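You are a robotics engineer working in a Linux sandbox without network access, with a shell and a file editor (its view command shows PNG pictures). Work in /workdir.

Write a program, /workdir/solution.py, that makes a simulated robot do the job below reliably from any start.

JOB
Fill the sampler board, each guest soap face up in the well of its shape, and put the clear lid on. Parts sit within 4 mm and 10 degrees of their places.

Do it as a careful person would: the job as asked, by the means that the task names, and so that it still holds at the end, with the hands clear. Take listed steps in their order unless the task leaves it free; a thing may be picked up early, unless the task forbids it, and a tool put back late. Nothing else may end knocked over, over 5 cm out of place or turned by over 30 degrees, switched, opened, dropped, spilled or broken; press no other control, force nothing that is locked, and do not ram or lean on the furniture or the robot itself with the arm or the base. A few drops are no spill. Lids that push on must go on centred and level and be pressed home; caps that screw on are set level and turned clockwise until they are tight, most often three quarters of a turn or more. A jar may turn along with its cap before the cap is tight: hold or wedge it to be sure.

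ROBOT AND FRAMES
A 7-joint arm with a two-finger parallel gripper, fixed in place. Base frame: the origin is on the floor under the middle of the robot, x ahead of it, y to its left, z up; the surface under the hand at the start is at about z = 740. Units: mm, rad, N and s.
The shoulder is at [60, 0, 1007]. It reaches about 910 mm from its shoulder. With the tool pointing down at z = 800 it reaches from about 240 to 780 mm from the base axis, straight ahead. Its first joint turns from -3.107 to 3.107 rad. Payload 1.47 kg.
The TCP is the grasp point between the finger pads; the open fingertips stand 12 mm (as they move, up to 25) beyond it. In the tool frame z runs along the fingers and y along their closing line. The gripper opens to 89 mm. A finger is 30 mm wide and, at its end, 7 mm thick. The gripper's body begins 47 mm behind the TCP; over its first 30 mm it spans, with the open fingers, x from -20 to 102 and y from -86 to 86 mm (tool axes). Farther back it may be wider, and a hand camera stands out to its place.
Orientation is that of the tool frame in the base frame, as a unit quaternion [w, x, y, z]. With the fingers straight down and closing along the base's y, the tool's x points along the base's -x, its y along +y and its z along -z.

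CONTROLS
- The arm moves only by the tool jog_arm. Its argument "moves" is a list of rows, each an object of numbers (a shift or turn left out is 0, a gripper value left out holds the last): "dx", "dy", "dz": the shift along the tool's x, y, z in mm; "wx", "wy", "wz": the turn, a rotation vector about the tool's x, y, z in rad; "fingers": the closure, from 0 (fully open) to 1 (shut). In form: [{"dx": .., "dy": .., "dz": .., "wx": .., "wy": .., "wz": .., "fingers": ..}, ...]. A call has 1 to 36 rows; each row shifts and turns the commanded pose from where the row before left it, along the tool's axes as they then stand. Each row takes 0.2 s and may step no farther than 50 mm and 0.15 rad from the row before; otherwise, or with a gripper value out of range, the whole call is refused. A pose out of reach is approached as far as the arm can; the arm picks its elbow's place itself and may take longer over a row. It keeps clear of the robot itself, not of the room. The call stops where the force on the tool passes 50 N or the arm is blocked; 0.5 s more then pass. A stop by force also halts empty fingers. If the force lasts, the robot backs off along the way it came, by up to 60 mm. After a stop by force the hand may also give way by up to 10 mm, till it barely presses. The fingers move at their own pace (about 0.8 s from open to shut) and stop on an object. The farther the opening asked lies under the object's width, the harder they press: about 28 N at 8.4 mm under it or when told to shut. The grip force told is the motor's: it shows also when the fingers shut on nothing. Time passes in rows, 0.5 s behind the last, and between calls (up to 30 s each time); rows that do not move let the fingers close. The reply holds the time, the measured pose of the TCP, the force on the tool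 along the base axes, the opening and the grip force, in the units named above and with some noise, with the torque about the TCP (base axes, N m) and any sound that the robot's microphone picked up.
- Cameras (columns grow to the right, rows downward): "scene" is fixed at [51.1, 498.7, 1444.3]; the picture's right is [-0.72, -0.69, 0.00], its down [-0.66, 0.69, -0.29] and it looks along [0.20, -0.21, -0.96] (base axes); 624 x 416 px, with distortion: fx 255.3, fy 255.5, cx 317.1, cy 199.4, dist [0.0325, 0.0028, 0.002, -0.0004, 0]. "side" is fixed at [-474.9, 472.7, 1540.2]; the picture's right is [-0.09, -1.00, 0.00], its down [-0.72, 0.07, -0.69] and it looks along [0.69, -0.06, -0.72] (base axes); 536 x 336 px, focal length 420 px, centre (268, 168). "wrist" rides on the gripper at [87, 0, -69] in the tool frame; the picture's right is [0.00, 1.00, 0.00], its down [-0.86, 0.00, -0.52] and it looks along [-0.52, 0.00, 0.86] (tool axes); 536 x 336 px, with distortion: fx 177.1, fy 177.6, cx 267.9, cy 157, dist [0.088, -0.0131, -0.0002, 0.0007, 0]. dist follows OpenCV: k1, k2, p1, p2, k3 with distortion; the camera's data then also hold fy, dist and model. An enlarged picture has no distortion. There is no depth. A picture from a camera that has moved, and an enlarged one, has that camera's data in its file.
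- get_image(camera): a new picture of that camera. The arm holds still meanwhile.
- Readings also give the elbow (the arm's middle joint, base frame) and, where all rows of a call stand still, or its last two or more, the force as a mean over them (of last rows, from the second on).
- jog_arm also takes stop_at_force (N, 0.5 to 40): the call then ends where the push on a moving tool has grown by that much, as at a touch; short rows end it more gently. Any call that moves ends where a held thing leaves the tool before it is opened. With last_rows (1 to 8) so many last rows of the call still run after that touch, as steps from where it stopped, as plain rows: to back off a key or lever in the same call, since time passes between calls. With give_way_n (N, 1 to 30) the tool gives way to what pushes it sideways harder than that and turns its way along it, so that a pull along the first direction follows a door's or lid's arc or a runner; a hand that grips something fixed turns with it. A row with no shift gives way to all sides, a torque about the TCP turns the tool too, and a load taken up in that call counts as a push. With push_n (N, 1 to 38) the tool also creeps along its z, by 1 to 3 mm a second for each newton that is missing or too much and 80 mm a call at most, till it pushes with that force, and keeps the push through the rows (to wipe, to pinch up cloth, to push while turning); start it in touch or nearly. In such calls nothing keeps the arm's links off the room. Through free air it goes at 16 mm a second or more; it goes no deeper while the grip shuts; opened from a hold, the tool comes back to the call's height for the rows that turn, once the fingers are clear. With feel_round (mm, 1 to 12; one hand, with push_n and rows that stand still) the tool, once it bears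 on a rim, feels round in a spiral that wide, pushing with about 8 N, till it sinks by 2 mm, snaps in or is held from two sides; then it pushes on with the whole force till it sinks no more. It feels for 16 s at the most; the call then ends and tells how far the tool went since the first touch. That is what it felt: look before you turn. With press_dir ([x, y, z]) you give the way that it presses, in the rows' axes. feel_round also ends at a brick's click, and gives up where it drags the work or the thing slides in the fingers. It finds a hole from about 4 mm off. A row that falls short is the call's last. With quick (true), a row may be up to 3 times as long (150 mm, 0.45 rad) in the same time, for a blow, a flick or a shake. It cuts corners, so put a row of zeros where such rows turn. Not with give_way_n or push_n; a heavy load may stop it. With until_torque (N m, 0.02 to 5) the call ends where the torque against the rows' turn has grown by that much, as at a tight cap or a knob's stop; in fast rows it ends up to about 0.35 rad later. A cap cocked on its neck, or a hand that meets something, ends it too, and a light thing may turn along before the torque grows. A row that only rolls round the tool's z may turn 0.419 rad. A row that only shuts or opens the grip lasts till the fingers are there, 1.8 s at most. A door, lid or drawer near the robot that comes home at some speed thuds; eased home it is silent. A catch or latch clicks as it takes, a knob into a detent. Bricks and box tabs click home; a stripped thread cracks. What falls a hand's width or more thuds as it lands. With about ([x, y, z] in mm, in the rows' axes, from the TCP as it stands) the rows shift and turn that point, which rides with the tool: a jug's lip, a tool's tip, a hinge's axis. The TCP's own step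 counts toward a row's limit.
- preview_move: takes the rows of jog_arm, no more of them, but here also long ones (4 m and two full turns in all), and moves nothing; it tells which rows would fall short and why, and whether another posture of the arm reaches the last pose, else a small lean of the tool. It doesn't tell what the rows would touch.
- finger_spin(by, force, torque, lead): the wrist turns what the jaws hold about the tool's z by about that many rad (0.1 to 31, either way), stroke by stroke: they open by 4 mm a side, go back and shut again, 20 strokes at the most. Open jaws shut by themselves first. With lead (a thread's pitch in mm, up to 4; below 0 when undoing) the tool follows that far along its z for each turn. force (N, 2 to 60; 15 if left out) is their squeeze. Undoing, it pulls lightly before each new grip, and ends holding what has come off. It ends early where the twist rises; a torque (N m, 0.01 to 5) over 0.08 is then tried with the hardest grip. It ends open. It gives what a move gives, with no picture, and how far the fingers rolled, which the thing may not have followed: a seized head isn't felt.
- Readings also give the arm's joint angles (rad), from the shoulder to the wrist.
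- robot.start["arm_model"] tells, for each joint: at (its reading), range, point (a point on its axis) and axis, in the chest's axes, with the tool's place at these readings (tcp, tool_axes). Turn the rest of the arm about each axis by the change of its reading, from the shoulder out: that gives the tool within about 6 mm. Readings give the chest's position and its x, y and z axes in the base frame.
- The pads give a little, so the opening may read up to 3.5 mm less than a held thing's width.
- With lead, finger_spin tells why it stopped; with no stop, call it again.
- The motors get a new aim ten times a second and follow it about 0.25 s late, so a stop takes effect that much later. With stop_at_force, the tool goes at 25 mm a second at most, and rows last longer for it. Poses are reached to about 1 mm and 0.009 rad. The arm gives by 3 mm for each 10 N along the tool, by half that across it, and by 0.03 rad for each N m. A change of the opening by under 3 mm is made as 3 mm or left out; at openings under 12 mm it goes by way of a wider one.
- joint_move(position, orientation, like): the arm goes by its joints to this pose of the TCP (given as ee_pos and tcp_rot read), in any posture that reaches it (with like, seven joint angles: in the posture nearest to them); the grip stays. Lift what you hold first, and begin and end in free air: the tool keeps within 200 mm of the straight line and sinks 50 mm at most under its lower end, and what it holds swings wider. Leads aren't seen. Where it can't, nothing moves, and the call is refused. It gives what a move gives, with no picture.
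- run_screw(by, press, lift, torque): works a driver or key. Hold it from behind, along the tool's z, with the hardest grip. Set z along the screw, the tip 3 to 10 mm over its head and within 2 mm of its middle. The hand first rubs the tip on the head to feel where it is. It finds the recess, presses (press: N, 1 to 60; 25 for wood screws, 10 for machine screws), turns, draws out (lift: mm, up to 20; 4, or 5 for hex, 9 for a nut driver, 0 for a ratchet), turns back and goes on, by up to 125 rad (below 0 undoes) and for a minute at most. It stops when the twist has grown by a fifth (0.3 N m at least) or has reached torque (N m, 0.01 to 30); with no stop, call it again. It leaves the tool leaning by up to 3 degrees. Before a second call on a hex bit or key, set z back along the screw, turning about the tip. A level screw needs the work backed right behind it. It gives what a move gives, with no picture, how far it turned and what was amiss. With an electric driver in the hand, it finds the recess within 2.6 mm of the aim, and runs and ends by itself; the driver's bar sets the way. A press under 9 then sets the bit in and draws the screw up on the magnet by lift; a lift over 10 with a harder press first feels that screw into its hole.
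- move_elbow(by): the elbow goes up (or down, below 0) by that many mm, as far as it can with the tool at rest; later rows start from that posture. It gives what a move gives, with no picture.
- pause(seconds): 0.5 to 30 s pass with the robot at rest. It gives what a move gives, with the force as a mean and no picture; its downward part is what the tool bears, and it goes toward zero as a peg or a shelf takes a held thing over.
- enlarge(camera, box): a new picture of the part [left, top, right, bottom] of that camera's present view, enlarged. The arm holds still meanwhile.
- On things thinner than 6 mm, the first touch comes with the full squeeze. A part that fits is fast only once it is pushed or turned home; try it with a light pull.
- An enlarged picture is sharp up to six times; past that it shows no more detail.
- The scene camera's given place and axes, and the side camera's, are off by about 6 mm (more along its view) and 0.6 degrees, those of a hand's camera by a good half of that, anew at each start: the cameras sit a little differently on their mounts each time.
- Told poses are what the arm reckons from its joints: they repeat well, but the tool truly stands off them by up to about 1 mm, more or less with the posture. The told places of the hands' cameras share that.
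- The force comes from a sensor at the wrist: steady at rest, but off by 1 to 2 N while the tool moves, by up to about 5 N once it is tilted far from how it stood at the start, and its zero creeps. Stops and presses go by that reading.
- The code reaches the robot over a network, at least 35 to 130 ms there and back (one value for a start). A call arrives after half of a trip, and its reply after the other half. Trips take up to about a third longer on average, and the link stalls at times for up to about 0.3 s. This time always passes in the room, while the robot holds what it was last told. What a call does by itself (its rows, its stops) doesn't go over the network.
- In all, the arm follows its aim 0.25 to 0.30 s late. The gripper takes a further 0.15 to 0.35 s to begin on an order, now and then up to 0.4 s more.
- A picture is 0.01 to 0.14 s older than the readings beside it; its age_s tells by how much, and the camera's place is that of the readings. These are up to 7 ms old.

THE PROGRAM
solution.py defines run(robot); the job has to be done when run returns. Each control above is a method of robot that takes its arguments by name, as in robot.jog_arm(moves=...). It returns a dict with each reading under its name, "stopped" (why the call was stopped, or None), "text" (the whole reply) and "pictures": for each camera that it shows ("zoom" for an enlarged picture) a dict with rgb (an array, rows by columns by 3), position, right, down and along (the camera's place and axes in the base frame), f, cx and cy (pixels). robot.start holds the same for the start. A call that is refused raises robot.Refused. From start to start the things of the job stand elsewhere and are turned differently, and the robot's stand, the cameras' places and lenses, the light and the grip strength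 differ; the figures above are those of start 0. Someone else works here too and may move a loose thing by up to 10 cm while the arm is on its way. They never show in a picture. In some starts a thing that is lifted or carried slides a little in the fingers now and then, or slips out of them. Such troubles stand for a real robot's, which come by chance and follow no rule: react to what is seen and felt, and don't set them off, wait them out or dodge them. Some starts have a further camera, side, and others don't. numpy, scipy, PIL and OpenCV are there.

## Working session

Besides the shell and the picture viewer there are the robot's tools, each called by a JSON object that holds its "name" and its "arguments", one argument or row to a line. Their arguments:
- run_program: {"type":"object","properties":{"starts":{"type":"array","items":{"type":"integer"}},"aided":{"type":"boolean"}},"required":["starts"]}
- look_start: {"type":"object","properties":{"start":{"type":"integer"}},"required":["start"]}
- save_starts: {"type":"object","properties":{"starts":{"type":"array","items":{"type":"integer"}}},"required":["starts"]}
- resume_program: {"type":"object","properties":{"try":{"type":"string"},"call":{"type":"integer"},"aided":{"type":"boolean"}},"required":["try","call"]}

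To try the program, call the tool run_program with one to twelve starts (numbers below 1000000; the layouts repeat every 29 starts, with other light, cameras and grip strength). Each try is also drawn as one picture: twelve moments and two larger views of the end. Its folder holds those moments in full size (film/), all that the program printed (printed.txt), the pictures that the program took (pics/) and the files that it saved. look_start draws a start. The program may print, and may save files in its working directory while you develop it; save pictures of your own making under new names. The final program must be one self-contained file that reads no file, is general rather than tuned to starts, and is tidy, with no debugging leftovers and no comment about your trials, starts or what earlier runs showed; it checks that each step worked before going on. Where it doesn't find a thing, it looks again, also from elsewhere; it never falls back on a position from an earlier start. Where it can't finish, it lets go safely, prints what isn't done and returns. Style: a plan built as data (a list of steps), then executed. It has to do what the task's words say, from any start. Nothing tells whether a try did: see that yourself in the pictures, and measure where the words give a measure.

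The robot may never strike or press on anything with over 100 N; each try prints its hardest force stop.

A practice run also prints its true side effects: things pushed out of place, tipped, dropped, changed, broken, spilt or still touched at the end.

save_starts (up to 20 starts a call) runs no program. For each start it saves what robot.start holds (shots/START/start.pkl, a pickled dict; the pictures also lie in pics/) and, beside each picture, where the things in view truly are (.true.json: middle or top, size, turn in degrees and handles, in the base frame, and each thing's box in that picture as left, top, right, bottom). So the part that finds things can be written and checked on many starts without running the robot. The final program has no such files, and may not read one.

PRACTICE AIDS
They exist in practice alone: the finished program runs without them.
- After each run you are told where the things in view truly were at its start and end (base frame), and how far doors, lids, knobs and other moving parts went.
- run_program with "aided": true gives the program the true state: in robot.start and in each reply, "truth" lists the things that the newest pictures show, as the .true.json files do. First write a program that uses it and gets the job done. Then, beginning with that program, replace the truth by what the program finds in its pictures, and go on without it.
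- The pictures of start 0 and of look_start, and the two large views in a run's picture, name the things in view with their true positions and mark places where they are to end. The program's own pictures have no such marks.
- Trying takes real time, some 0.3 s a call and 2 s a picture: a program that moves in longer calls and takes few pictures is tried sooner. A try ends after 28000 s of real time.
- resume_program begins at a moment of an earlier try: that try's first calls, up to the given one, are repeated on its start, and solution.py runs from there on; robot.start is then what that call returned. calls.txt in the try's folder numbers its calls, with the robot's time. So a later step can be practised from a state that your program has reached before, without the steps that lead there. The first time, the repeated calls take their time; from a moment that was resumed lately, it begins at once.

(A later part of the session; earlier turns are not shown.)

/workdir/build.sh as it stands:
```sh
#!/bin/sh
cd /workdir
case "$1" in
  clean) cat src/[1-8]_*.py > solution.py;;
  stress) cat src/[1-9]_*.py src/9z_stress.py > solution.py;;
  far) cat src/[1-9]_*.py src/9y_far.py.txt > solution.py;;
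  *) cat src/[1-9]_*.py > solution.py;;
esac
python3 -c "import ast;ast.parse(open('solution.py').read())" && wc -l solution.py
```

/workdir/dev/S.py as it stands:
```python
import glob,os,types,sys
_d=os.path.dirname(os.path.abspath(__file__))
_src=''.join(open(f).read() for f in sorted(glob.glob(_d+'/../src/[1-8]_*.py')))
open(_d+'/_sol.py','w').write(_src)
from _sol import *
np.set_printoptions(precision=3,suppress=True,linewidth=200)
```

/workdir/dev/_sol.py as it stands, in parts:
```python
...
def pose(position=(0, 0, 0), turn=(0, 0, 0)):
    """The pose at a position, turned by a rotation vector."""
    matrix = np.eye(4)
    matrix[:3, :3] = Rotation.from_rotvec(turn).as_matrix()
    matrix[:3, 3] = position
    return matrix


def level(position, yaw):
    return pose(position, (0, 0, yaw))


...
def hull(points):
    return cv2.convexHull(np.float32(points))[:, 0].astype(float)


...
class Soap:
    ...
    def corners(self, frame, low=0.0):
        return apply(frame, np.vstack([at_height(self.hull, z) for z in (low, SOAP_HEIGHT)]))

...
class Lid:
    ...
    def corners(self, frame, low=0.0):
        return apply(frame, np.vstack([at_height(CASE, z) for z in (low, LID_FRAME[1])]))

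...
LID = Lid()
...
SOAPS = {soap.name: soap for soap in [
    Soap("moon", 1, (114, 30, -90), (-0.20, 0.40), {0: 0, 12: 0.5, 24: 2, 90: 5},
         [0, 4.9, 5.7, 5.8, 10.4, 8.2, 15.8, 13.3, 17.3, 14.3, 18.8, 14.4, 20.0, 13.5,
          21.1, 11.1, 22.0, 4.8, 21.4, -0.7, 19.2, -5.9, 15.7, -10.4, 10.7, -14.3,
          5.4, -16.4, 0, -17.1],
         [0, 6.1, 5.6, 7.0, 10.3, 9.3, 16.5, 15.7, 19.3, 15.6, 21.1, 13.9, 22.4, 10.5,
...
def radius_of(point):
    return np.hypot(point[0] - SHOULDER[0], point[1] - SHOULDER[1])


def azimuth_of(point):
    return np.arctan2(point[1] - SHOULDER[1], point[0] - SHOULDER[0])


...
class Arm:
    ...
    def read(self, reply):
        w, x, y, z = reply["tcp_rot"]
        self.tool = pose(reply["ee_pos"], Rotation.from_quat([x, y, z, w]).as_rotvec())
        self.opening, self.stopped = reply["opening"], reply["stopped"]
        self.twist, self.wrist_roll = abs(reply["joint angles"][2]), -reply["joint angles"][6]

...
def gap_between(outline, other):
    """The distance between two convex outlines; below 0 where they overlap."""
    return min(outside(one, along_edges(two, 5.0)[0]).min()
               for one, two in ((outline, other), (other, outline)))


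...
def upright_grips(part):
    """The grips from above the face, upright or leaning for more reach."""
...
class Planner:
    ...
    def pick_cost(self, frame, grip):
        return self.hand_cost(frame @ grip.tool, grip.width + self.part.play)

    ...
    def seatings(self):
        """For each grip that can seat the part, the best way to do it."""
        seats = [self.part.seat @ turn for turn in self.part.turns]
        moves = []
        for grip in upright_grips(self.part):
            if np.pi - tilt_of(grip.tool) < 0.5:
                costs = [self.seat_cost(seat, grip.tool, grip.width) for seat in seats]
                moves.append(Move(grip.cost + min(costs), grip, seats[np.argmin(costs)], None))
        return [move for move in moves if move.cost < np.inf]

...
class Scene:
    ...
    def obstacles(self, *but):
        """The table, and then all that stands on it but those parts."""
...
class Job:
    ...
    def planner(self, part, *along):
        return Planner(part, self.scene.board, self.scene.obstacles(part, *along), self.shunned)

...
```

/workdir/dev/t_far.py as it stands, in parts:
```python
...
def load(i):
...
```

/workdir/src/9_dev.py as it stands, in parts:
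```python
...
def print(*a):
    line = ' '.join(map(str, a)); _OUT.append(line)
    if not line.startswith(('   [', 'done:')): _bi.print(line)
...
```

```bash
cd /workdir && python3 - <<'E'
p='src/9y_far.py.txt'; s=open(p).read()
s=s.replace('''    for side in (0, 25, -25, 45, -45):
        for half in (0, np.pi):
            for off in (0, np.pi / 12, -np.pi / 12):
                line = level(point, azimuth_of(point) + off)
                a, b = (line @ pose((x, side, 0), (0, 0, half)) for x in (-188, -175 + way))
''','''    for side in (0, 25, -25, 45, -45, 80, -80, 120, -120):
        for half in (0, np.pi, np.pi / 2, -np.pi / 2):
            ext = 153 if abs(np.cos(half)) > .5 else 68
            if abs(side) > 50 and ext > 100: continue
            for off in (0, np.pi / 12, -np.pi / 12, np.pi / 6, -np.pi / 6):
                line = level(point, azimuth_of(point) + off)
                a, b = (line @ pose((x, side, 0), (0, 0, half)) for x in (-ext - 35, -ext - 22 + way / np.cos(off)))
''').replace(" if g.cost == 0]","]").replace("g.cost + abs(side) / 10","g.cost + abs(side) / 40")
s=s.replace("P.pick_cost(lid, g) + P.pick_cost(b, g), g, a, b) for g in upright_grips(LID)]","c + P.pick_cost(b, g), g, a, b) for c, g in picks]")
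s=s.replace("moves = []\n","moves = []\n    picks = [p for p in ((P.pick_cost(lid, g), g) for g in upright_grips(LID)) if p[0] < np.inf]\n")
open(p,'w').write(s)
E
cat src/9y_far.py.txt | sed -n 8,32p
cat > dev/t_push.py <<'E'
from t_far import *
import time
for i in (1,4,17,20,28):
    j,T=load(i); sc=j.scene
    F={n:level((*t['centre'][:2],740),np.radians(t['yaw'])) for n,t in T.items()}
    sc.board=F['sampler']; sc.lid=lid=F['clear']
    n=max(SOAPS,key=lambda n:radius_of(F[n][:3,3])); point=F[n][:3,3]; sc.filled=set(SOAPS)-{n}
    way = min(radius_of(point) + 100, 955) - radius_of(point); P=j.planner(LID,SOAPS[n]); moves=[]; t=time.time(); free=0
    picks = [p for p in ((P.pick_cost(lid, g), g) for g in upright_grips(LID)) if p[0] < np.inf]
    for side in (0, 25, -25, 45, -45, 80, -80, 120, -120):
        for half in (0, np.pi, np.pi / 2, -np.pi / 2):
            ext = 153 if abs(np.cos(half)) > .5 else 68
            if abs(side) > 50 and ext > 100: continue
            for off in (0, np.pi / 12, -np.pi / 12, np.pi / 6, -np.pi / 6):
                line = level(point, azimuth_of(point) + off)
                a, b = (line @ pose((x, side, 0), (0, 0, half)) for x in (-ext - 35, -ext - 22 + way / np.cos(off)))
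                swept = hull(np.vstack([LID.corners(a), LID.corners(b)])[:, :2])
                if all(gap_between(swept, t.outline) > 8 for t in P.obstacles[1:]):
                    free+=1
                    moves += [(g.cost + abs(side) / 40 + abs(off) * 10 + c + P.pick_cost(b, g), side,half,off) for c, g in picks]
    print(i,n,radius_of(point),free,min(moves,default=None),time.time()-t)
E
cd dev; python3 t_push.py
```

```text
    n = _FAR[0].name; others = [k for k in SOAPS if k != n]
    PLAN[:] = [s._replace(after=["push"]) if s.name == n else s for s in PLAN] + [Step("push", "TEST push", _push, (), others)]
def _push(job):
    sc = job.scene; soap = _FAR[0]
    point = job.find_soap(soap)[:3, 3] * [1, 1, 0] + [0, 0, sc.table_z]
    way = min(radius_of(point) + 100, 955) - radius_of(point)
    lid = job.find_lid(); P = job.planner(LID, soap); moves = []
    picks = [p for p in ((P.pick_cost(lid, g), g) for g in upright_grips(LID)) if p[0] < np.inf]
    for side in (0, 25, -25, 45, -45, 80, -80, 120, -120):
        for half in (0, np.pi, np.pi / 2, -np.pi / 2):
            ext = 153 if abs(np.cos(half)) > .5 else 68
            if abs(side) > 50 and ext > 100: continue
            for off in (0, np.pi / 12, -np.pi / 12, np.pi / 6, -np.pi / 6):
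                line = level(point, azimuth_of(point) + off)
                a, b = (line @ pose((x, side, 0), (0, 0, half)) for x in (-ext - 35, -ext - 22 + way / np.cos(off)))
                swept = hull(np.vstack([LID.corners(a), LID.corners(b)])[:, :2])
                if all(gap_between(swept, t.outline) > 8 for t in P.obstacles[1:]):
                    moves += [(g.cost + abs(side) / 40 + abs(off) * 10 + c + P.pick_cost(b, g), g, a, b) for c, g in picks]
    if not moves or min(moves, key=first)[0] == np.inf: print('TEST: no room to push'); return
    _, grip, a, b = min(moves, key=first)
    job.pick(LID, lid, grip)
    job.travel(job.overhead(a @ grip.tool)); job.measure_held()
    a, b = (raised(f, GAP) @ inverse(job.hold.in_hand) for f in (a, b))
    job.go(a, step=4, touch=TOUCH)
    job.go(b, inward(point, 10) @ b, step=5, touch=8)
1 diamond 852.000586854258 100 (np.float64(8.78538807996415), 0, 3.141592653589793, -0.2617993877991494) 3.2784342765808105
4 triangle 832.4445927507728 130 (np.float64(3.9641726636804737), 0, 3.141592653589793, 0) 3.8541481494903564
17 triangle 825.7681272609158 112 (np.float64(3.946589049199381), 0, 3.141592653589793, 0) 3.8600876331329346
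20 oval 851.3342469324255 130 (np.float64(6.1281771104768215), 0, 0, 0) 4.397135257720947
28 oval 844.99526625893 114 (np.float64(5.105292090886644), 0, 3.141592653589793, 0) 3.7289528846740723
```

```bash
cd /workdir && ./build.sh far
```

```text
1976 solution.py
```

{"name": "run_program", "arguments": {
  "starts": [1,20,28,4]
}}

```text
start 1: the program ran to its end; ended at 566 s after 316 calls; force stops 0; side effects: none; picture: runs/026_start1/film.png
truly, at the start (base frame, mm): sampler board middle [593.0, 200.0, 750.0], turned 147.0 degrees; heart guest soap middle [386.0, 375.0, 752.0], turned -111.0 degrees; star guest soap middle [606.0, -19.0, 752.0], turned 11.0 degrees; hexagon guest soap middle [491.0, 433.0, 752.0], turned -160.0 degrees; oval guest soap middle [563.0, 570.0, 752.0], turned 83.0 degrees; moon guest soap middle [415.0, -104.0, 752.0], turned 111.0 degrees; clover guest soap middle [608.0, 380.0, 752.0], turned 1.0 degrees; drop guest soap middle [701.0, -48.0, 752.0], turned -100.0 degrees; square guest soap middle [758.0, 418.0, 752.0], turned -4.0 degrees; triangle guest soap middle [398.0, 530.0, 752.0], turned -11.0 degrees; diamond guest soap middle [709.0, 552.0, 752.0], turned 161.0 degrees; clear sampler lid middle [505.0, -307.0, 771.0], turned 43.0 degrees
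truly, at the end (base frame, mm): sampler board middle [593.0, 201.0, 750.0], turned 147.0 degrees; heart guest soap middle [673.0, 114.0, 762.0], turned 148.0 degrees; star guest soap middle [624.0, 146.0, 762.0], turned 3.0 degrees; hexagon guest soap middle [577.0, 176.0, 762.0], turned 147.0 degrees; oval guest soap middle [528.0, 207.0, 762.0], turned 147.0 degrees; moon guest soap middle [482.0, 237.0, 762.0], turned 148.0 degrees; clover guest soap middle [705.0, 165.0, 762.0], turned -33.0 degrees; drop guest soap middle [657.0, 195.0, 762.0], turned 147.0 degrees; square guest soap middle [609.0, 226.0, 762.0], turned 148.0 degrees; triangle guest soap middle [566.0, 257.0, 762.0], turned -93.0 degrees; diamond guest soap middle [513.0, 289.0, 762.0], turned 148.0 degrees; clear sampler lid middle [592.0, 202.0, 780.0], turned 147.0 degrees
TEST: pushed the diamond from 852
calls 316 pics 133 real 518 cpu 54

start 20: the program ran to its end; ended at 535 s after 294 calls; force stops 0; side effects: none; picture: runs/026_start20/film.png
truly, at the start (base frame, mm): sampler board middle [606.0, 60.0, 750.0], turned -179.0 degrees; heart guest soap middle [450.0, 226.0, 752.0], turned -71.0 degrees; star guest soap middle [551.0, -86.0, 752.0], turned -163.0 degrees; hexagon guest soap middle [409.0, 604.0, 752.0], turned -139.0 degrees; oval guest soap middle [777.0, 459.0, 752.0], turned -167.0 degrees; moon guest soap middle [369.0, -27.0, 752.0], turned -35.0 degrees; clover guest soap middle [407.0, 419.0, 752.0], turned -53.0 degrees; drop guest soap middle [359.0, 72.0, 752.0], turned -117.0 degrees; square guest soap middle [534.0, 284.0, 752.0], turned 93.0 degrees; triangle guest soap middle [529.0, 199.0, 752.0], turned 17.0 degrees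; diamond guest soap middle [648.0, 227.0, 752.0], turned -8.0 degrees; clear sampler lid middle [554.0, -211.0, 771.0], turned -7.0 degrees
truly, at the end (base frame, mm): sampler board middle [605.0, 60.0, 750.0], turned -179.0 degrees; heart guest soap middle [720.0, 31.0, 762.0], turned -179.0 degrees; star guest soap middle [663.0, 29.0, 762.0], turned -180.0 degrees; hexagon guest soap middle [607.0, 30.0, 762.0], turned -180.0 degrees; oval guest soap middle [549.0, 30.0, 762.0], turned 0.0 degrees; moon guest soap middle [492.0, 28.0, 762.0], turned -179.0 degrees; clover guest soap middle [720.0, 91.0, 762.0], turned -89.0 degrees; drop guest soap middle [663.0, 90.0, 762.0], turned -179.0 degrees; square guest soap middle [606.0, 90.0, 762.0], turned 90.0 degrees; triangle guest soap middle [545.0, 92.0, 762.0], turned 61.0 degrees; diamond guest soap middle [492.0, 89.0, 762.0], turned 1.0 degrees; clear sampler lid middle [605.0, 60.0, 780.0], turned 1.0 degrees
TEST: pushed the oval from 849
calls 294 pics 128 real 495 cpu 59

start 28: the program ran to its end; ended at 610 s after 326 calls; force stops 0; side effects: none; picture: runs/026_start28/film.png
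truly, at the start (base frame, mm): sampler board middle [433.0, 201.0, 750.0], turned -166.0 degrees; heart guest soap middle [609.0, 397.0, 752.0], turned -14.0 degrees; star guest soap middle [699.0, 8.0, 752.0], turned -49.0 degrees; hexagon guest soap middle [427.0, 543.0, 752.0], turned 97.0 degrees; oval guest soap middle [656.0, 599.0, 752.0], turned 74.0 degrees; moon guest soap middle [390.0, 5.0, 752.0], turned 9.0 degrees; clover guest soap middle [402.0, 611.0, 752.0], turned -77.0 degrees; drop guest soap middle [575.0, 10.0, 752.0], turned 133.0 degrees; square guest soap middle [469.0, 372.0, 752.0], turned 147.0 degrees; triangle guest soap middle [417.0, 442.0, 752.0], turned -44.0 degrees; diamond guest soap middle [646.0, 107.0, 752.0], turned -123.0 degrees; clear sampler lid middle [464.0, -187.0, 771.0], turned -142.0 degrees
truly, at the end (base frame, mm): sampler board middle [433.0, 201.0, 750.0], turned -166.0 degrees; heart guest soap middle [551.0, 199.0, 762.0], turned -167.0 degrees; star guest soap middle [496.0, 186.0, 762.0], turned -22.0 degrees; hexagon guest soap middle [440.0, 171.0, 762.0], turned 74.0 degrees; oval guest soap middle [385.0, 159.0, 762.0], turned 14.0 degrees; moon guest soap middle [330.0, 145.0, 762.0], turned -166.0 degrees; clover guest soap middle [537.0, 257.0, 762.0], turned -77.0 degrees; drop guest soap middle [482.0, 242.0, 762.0], turned -166.0 degrees; square guest soap middle [426.0, 230.0, 762.0], turned 104.0 degrees; triangle guest soap middle [374.0, 220.0, 762.0], turned -47.0 degrees; diamond guest soap middle [315.0, 203.0, 762.0], turned 13.0 degrees; clear sampler lid middle [433.0, 201.0, 780.0], turned 13.0 degrees
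TEST: pushed the oval from 845
seat the oval soap: a move fell short (out of reach)
seat the oval soap: the lid is not where it was
calls 326 pics 139 real 553 cpu 71

start 4: the program ran to its end; ended at 510 s after 306 calls; force stops 0; side effects: none; picture: runs/026_start4/film.png
truly, at the start (base frame, mm): sampler board middle [434.0, -302.0, 750.0], turned -52.0 degrees; heart guest soap middle [636.0, -100.0, 752.0], turned 128.0 degrees; star guest soap middle [401.0, -474.0, 752.0], turned 60.0 degrees; hexagon guest soap middle [621.0, -275.0, 752.0], turned -4.0 degrees; oval guest soap middle [722.0, 2.0, 752.0], turned 17.0 degrees; moon guest soap middle [266.0, -319.0, 752.0], turned -99.0 degrees; clover guest soap middle [534.0, 16.0, 752.0], turned 46.0 degrees; drop guest soap middle [191.0, -355.0, 752.0], turned -38.0 degrees; square guest soap middle [507.0, -123.0, 752.0], turned -171.0 degrees; triangle guest soap middle [870.0, -192.0, 752.0], turned -22.0 degrees; diamond guest soap middle [632.0, 48.0, 752.0], turned 75.0 degrees; clear sampler lid middle [291.0, -620.0, 771.0], turned 148.0 degrees
truly, at the end (base frame, mm): sampler board middle [435.0, -301.0, 750.0], turned -52.0 degrees; heart guest soap middle [389.0, -194.0, 762.0], turned -53.0 degrees; star guest soap middle [422.0, -238.0, 762.0], turned 92.0 degrees; hexagon guest soap middle [460.0, -283.0, 762.0], turned 8.0 degrees; oval guest soap middle [495.0, -327.0, 762.0], turned 128.0 degrees; moon guest soap middle [529.0, -372.0, 762.0], turned -52.0 degrees; clover guest soap middle [343.0, -230.0, 762.0], turned 37.0 degrees; drop guest soap middle [377.0, -274.0, 762.0], turned -52.0 degrees; square guest soap middle [411.0, -320.0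, 762.0], turned 128.0 degrees; triangle guest soap middle [443.0, -364.0, 762.0], turned 68.0 degrees; diamond guest soap middle [482.0, -411.0, 762.0], turned -52.0 degrees; clear sampler lid middle [435.0, -301.0, 780.0], turned 128.0 degrees
seat the oval soap: the oval slipped out of the fingers
TEST push: the lid is not where it was
TEST: pushed the triangle from 833
calls 306 pics 133 real 478 cpu 50
```

```bash
cd /workdir; for s in 1 20 28 4; do echo "== $s"; grep -n -E "raking|TEST|short|stop:|seat the .*:" runs/026_start$s/dev.txt | tail -14 | cut -c1-200; done
```

```text
== 1
117:   [132] short [ 0.09  0.47 11.69 -1.59  0.98  0.21]
153:   [180] stop: stopped in row 11: the force on the tool changed by as much as was asked; the commanded po [-2.0, -0.4, 0.7] 27.9
154:   [180] short [-0.42 -0.39 11.12 -0.85 -0.43 -4.45]
176:   [220] stop: stopped in row 10: the force on the tool changed by as much as was asked; the commanded po [0.9, 0.8, -1.7] 27.6
177:   [220] short [ 0.35 -0.45 12.31 -1.79  0.95  1.38]
178:TEST: pushed the diamond from 852
179:done: TEST push
187:   [237] raking point [798.27 592.32 739.46] r 947 cost 8.6 [689.17 545.2  739.46] yaw -171 tilt 0 
192:   [252] stop: stopped in row 12: the force on the tool changed by as much as was asked; the commanded po [1.2, 2.1, -1.6] 27.6
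193:   [252] short [ 1.15 -0.01 12.57 -3.77 -0.92  3.69]
200:   [266] stop: stopped in row 10: the force on the tool changed by as much as was asked; the commanded po [0.3, -1.4, 1.3] 28.8
201:   [266] short [ 0.64  0.85 14.14  2.49  1.4  -1.3 ]
242:   [311] stop: stopped in row 13: the force on the tool changed by as much as was asked; the commanded po [0.8, -0.4, -1.5] 27.6
243:   [311] short [ 0.83  0.08  5.37  7.13  2.61 -3.96]
== 20
13:done: TEST choose
118:   [132] stop: stopped in row 13: the force on the tool changed by as much as was asked; the commanded po [0.0, -0.1, 0.4] 28.8
119:   [132] short [ 0.39  0.    1.24  2.97 -1.74  0.61]
162:   [192] stop: stopped in row 9: the force on the tool changed by as much as was asked; the commanded pos [0.2, 0.2, -1.4] 27.6
163:   [192] short [-0.14  0.97 14.38  1.36 -0.43  3.28]
164:TEST: pushed the oval from 849
165:done: TEST push
179:   [213] raking point [855.49 511.66 739.3 ] r 946 cost 9.2 [742.06 476.18 739.3 ] yaw -177 tilt 0 
184:   [228] stop: stopped in row 10: the force on the tool changed by as much as was asked; the commanded po [0.7, 0.3, -1.6] 27.2
185:   [228] short [ 0.45 -0.83 13.43 -4.35  5.74  0.37]
192:   [242] stop: stopped in row 11: the force on the tool changed by as much as was asked; the commanded po [0.5, -0.1, 2.3] 27.6
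193:   [242] short [ 0.99  0.49 14.72  0.25 -1.56  1.59]
235:   [289] stop: stopped in row 13: the force on the tool changed by as much as was asked; the commanded po [1.6, 0.6, -2.1] 27.6
236:   [289] short [ 0.28  0.07  5.13  2.87 -0.9   2.17]
== 28
193:   [229] stop: stopped in row 11: the force on the tool changed by as much as was asked; the commanded po [-0.5, -0.1, -3.0] 27.6
194:   [229] short [-0.38 -0.26 12.7  -0.26 -1.07  0.72]
199:   [239] raking point [695.69 635.98 740.42] r 899 cost 6.1 [593.17 575.85 740.42] yaw 45 tilt 0 
201:seat the oval soap: the lid is not where it was
206:   [249] raking point [695.72 636.3  740.42] r 899 cost 6.2 [592.43 577.51 740.42] yaw -165 tilt 0 
211:   [264] stop: stopped in row 12: the force on the tool changed by as much as was asked; the commanded po [-0.6, -0.4, -2.0] 27.6
212:   [264] short [ 1.44  0.36 12.2  -0.65 -3.93  3.22]
217:   [274] stop: stopped in row 4: the held thing left the tool; the commanded pose is now the measured one [-0.7, 0.2, 0.3] 28.8
220:   [278] stop: stopped in row 12: the force on the tool changed by as much as was asked; the commanded po [-0.7, -0.5, -0.2] 28.8
221:   [278] short [ 0.34  0.71 12.36  0.13 -0.15 -2.99]
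235:   [295] stop: stopped in row 13: the force on the tool changed by as much as was asked; the commanded po [-0.7, -0.1, 0.5] 28.0
236:   [295] short [ 0.07 -0.12  1.22  5.7  -0.63  4.71]
266:   [321] stop: stopped in row 13: the force on the tool changed by as much as was asked; the commanded po [-0.8, 0.3, -2.1] 27.6
267:   [321] short [-0.44 -0.25  5.15 -3.21  0.06 -1.92]
== 4
146:   [163] short [  83.78  123.6    -0.2     9.81   -4.23 -678.46]
147:seat the oval soap: the oval slipped out of the fingers
168:TEST push: the lid is not where it was
176:   [215] stop: stopped in row 11: the force on the tool changed by as much as was asked; the commanded po [-0.3, 0.3, -0.7] 27.6
177:   [215] short [-0.44 -0.72 12.48 -0.99  1.4   0.06]
178:TEST: pushed the triangle from 833
179:done: TEST push
186:   [230] raking point [ 959.55 -217.21  740.26] r 925 cost 7.1 [ 855.55 -159.68  740.26] yaw 136 tilt 0 
191:   [245] stop: stopped in row 12: the force on the tool changed by as much as was asked; the commanded po [-0.9, 0.3, -1.4] 27.6
192:   [245] short [ 0.39  0.18 11.48 -2.73  3.7  -0.19]
199:   [259] stop: stopped in row 11: the force on the tool changed by as much as was asked; the commanded po [-1.5, 1.1, 1.8] 36.8
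200:   [259] short [-0.06 -0.21 13.73  2.61 -3.99  1.35]
243:   [301] stop: stopped in row 13: the force on the tool changed by as much as was asked; the commanded po [-0.6, 0.4, -2.1] 28.0
244:   [301] short [-0.08  0.18  5.1   3.06  1.81  1.99]
```

```bash
cd /workdir && sed -n 176,236p runs/026_start28/dev.txt | cut -c1-210; echo; sed -n 160,178p runs/026_start4/dev.txt | cut -c1-200
```

```text
   [211] panel_evidence 21.3 
   [211] panel_evidence 0.0 
   [211] panel_evidence 26.3 
   [211] panel_evidence 0.0 
   [211] panel_evidence 0.0 
   [211] panel_evidence 0.0 
   [211] fit_fallen_soap oval q 1.00 n 268 [695.76 636.46 741.13] yaw 45 tilt 3 (7.2 s)
   [211] best_move cost inf direct (3.4 s)
   [214] fit find_lid       q 1.00 n 442 [ 0.87  0.1   0.1   0.24 -0.26  1.87]
   [214] raking point [695.43 636.03 740.42] r 899 cost 5.2 [592.14 577.24 740.42] yaw -165 tilt 0 
   [216] fit measure_again  q 1.00 n 328 [ 0.4  -0.06  0.16  0.24 -0.11  1.21]
   [219] fit measure_again  q 1.00 n 277 [ 0.16 -0.41 -0.11  0.23 -0.   -0.74]
   [219] pick ('lid', array([ 459.29, -188.17,  740.52]), 'tilt 0.37 width 27.8 opening 27.6 roll -1.41 twist 1.13', array([ 0.24,  0.08,  0.59, -1.03,  2.73, -0.15])) 
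   [222] fit_held_lid q 1.00 n 318 [-0.31 -0.18 -0.19 -2.13 -2.32 -2.53] 
   [223] short [-61.14 -61.16   0.19  -2.94  -6.18   2.36]
seat the oval soap: a move fell short (out of reach)
   [226] untwist twist 0.12 roll -0.01 
   [229] stop: stopped in row 11: the force on the tool changed by as much as was asked; the commanded po [-0.5, -0.1, -3.0] 27.6
   [229] short [-0.38 -0.26 12.7  -0.26 -1.07  0.72]
   [236] fit_standing_soap oval q 0.98 n 189 face 1.00 [-1.59 -1.73 -0.15] 
   [236] panel_evidence 45.6 
   [236] best_move cost inf direct (3.2 s)
   [239] fit find_lid       q 1.00 n 442 [ 1.09  1.36  0.12 -0.01 -0.55 -3.2 ]
   [239] raking point [695.69 635.98 740.42] r 899 cost 6.1 [593.17 575.85 740.42] yaw 45 tilt 0 
   [241] fit measure_again  q 1.00 n 164 [ 4.16  4.98  0.05  0.01 -0.01  2.95]
seat the oval soap: the lid is not where it was
   [246] fit_standing_soap oval q 0.96 n 189 face 1.00 [-1.78 -1.62 -0.08] 
   [246] panel_evidence 42.6 
   [246] best_move cost inf direct (3.2 s)
   [249] fit find_lid       q 0.99 n 442 [-2.01  1.9   0.08 -0.24 -0.53 -2.51]
   [249] raking point [695.72 636.3  740.42] r 899 cost 6.2 [592.43 577.51 740.42] yaw -165 tilt 0 
   [251] fit measure_again  q 1.00 n 243 [ 0.82 -0.23  0.4   0.17 -0.    2.1 ]
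   [254] fit measure_again  q 1.00 n 176 [ 0.23  0.08  0.13  0.07 -0.   -0.88]
   [254] pick ('lid', array([572.91, -83.71, 740.5 ]), 'tilt 0.38 width 27.8 opening 27.6 roll -1.81 twist 0.41', array([-0.35, -0.06, -0.51, -0.31, -2.16, -2.12])) 
   [257] fit_held_lid q 1.00 n 204 [-0.02  0.05 -0.21 -0.3   0.44 -0.41] 
   [264] stop: stopped in row 12: the force on the tool changed by as much as was asked; the commanded po [-0.6, -0.4, -2.0] 27.6
   [264] short [ 1.44  0.36 12.2  -0.65 -3.93  3.22]
   [270] fit_standing_soap oval q 0.95 n 152 face 1.00 [-0.83  0.53 -0.13] 
   [270] panel_evidence 44.3 
   [270] best_move cost 14.5 stop [528.28 436.25 740.42] yaw -40 tilt 0 (2.1 s)
   [272] fit_soap_again q 1.00 n 145 [-0.06 -0.17  0.23 -0.04  0.04  3.62] 
   [274] stop: stopped in row 4: the held thing left the tool; the commanded pose is now the measured one [-0.7, 0.2, 0.3] 28.8
   [275] fit_soap_again q 0.35 n 111 [   1.06   -4.03    0.01   -0.03   -0.01 -349.69] 
   [275] pick ('oval', array([636.09, 575.58, 740.3 ]), 'tilt 0.45 width 40.8 opening 28.8 roll -0.03 twist 0.30', array([ 0.24, -0.78,  0.09,  2.06,  1.11, -3.6 ])) 
   [278] stop: stopped in row 12: the force on the tool changed by as much as was asked; the commanded po [-0.7, -0.5, -0.2] 28.8
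   [278] short [ 0.34  0.71 12.36  0.13 -0.15 -2.99]
   [283] fit follow_lid     q 0.32 n  90 [ 24.96   0.76  -0.    -0.     0.02 140.48]
   [284] fit_standing_soap oval q 0.98 n 176 face 1.00 [-0.03  0.95 -0.21] 
   [284] panel_evidence 20.1 
   [284] best_move cost 1.4 direct 
   [286] fit_soap_again q 0.96 n 164 [-0.2   0.44  0.21  0.12  0.11  0.67] 
   [289] fit_soap_again q 0.94 n 162 [ 0.16 -0.83 -0.23  0.21  0.07 -3.81] 
   [289] pick ('oval', array([527.42, 435.7 , 740.22]), 'tilt 0.00 width 28.0 opening 28.0 roll -0.71 twist 0.09', array([ 0.46,  0.1 , -0.26,  1.49,  1.57,  4.96])) 
   [291] fit_held_soap q 0.94 n 154 [-0.37  0.04  0.35 -4.6  -9.53 -9.58] 
   [292] fit see_board      q 1.00 n 327 [ 0.09  0.01  0.26 -0.14  0.   -1.19]
   [292] misfit 0.96 [ -0.14  -0.81  58.52 -13.07  -3.27   8.88]
   [294] fit_held_soap q 0.95 n 154 [ 0.02 -0.03 -0.07  2.33 -2.91  4.22] 
   [294] fit glimpse_board  q 0.85 n  34 [-0.19  0.17 -0.05 -0.04 -0.02 -0.24]
   [294] misfit 0.47 [-0.14 -0.36 14.82 -0.65  2.76 -4.51]
   [295] stop: stopped in row 13: the force on the tool changed by as much as was asked; the commanded po [-0.7, -0.1, 0.5] 28.0
   [295] short [ 0.07 -0.12  1.22  5.7  -0.63  4.71]

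   [181] fit glimpse_board  q 0.95 n  61 [ 0.13  0.16 -0.15  0.09  0.02 -0.07]
   [181] misfit 0.18 [ 0.16  0.06 14.39  3.09  1.07  0.41]
   [185] fit shows_seated   q 0.88 n  85 [ 0.51  0.16 -0.45  0.72 -0.49 -1.63]
done: seat the oval soap
   [188] fit_standing_soap triangle q 0.99 n 186 face 1.00 [-3.44 -0.53 -0.24] 
   [188] panel_evidence 21.5 
   [191] fit find_lid       q 0.99 n 425 [ 0.95  0.33 -0.26 -0.3  -0.59 -3.9 ]
   [193] fit measure_again  q 0.82 n 211 [ 49.25 -31.15   0.11  -0.04  -0.06   0.3 ]
TEST push: the lid is not where it was
   [198] fit_standing_soap triangle q 1.00 n 186 face 1.00 [-2.91 -0.28 -0.16] 
   [198] panel_evidence 21.5 
   [201] fit find_lid       q 1.00 n 426 [ 1.94 -1.93 -0.28 -0.3  -0.59 -3.85]
   [203] fit measure_again  q 1.00 n 236 [-0.03 -0.21  0.3  -0.08 -0.26 -0.45]
   [206] fit measure_again  q 1.00 n 183 [ 0.54  0.86  0.12 -0.07 -0.16  0.57]
   [206] pick ('lid', array([ 291.54, -620.39,  739.99]), 'tilt 0.30 width 27.8 opening 27.6 roll 0.44 twist 0.32', array([-0.08, -0.21, -0.22,  1.6 , -1.16,  3.86])) 
   [209] fit_held_lid q 1.00 n 225 [-0.07  0.12 -0.01 -1.18  3.28  0.48] 
   [215] stop: stopped in row 11: the force on the tool changed by as much as was asked; the commanded po [-0.3, 0.3, -0.7] 27.6
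   [215] short [-0.44 -0.72 12.48 -0.99  1.4   0.06]
TEST: pushed the triangle from 833
```

```bash
cd /workdir && ./build.sh clean && cp -r src src_v6 && awk 'length>100' solution.py | wc -l; grep -n -E "DEV|TEST|open\(|pickle|truth" solution.py; python3 - <<'E'
import ast,re,collections
s=open('/workdir/solution.py').read(); t=ast.parse(s)
words=collections.Counter(re.findall(r'[A-Za-z_]\w*',s))
names=set()
for n in ast.walk(t):
    if isinstance(n,(ast.FunctionDef,ast.ClassDef)): names.add(n.name)
    elif isinstance(n,ast.Name) and isinstance(n.ctx,ast.Store): names.add(n.id)
    elif isinstance(n,ast.alias): names.add((n.asname or n.name))
    elif isinstance(n,ast.arg): names.add(n.arg)
print('used once:',[n for n in names if words[n]<2])
E
md5sum solution.py
```

```text
1849 solution.py
0
used once: ['run']
5fd7a5db8979b5d64a036f63f26037b9  solution.py
```

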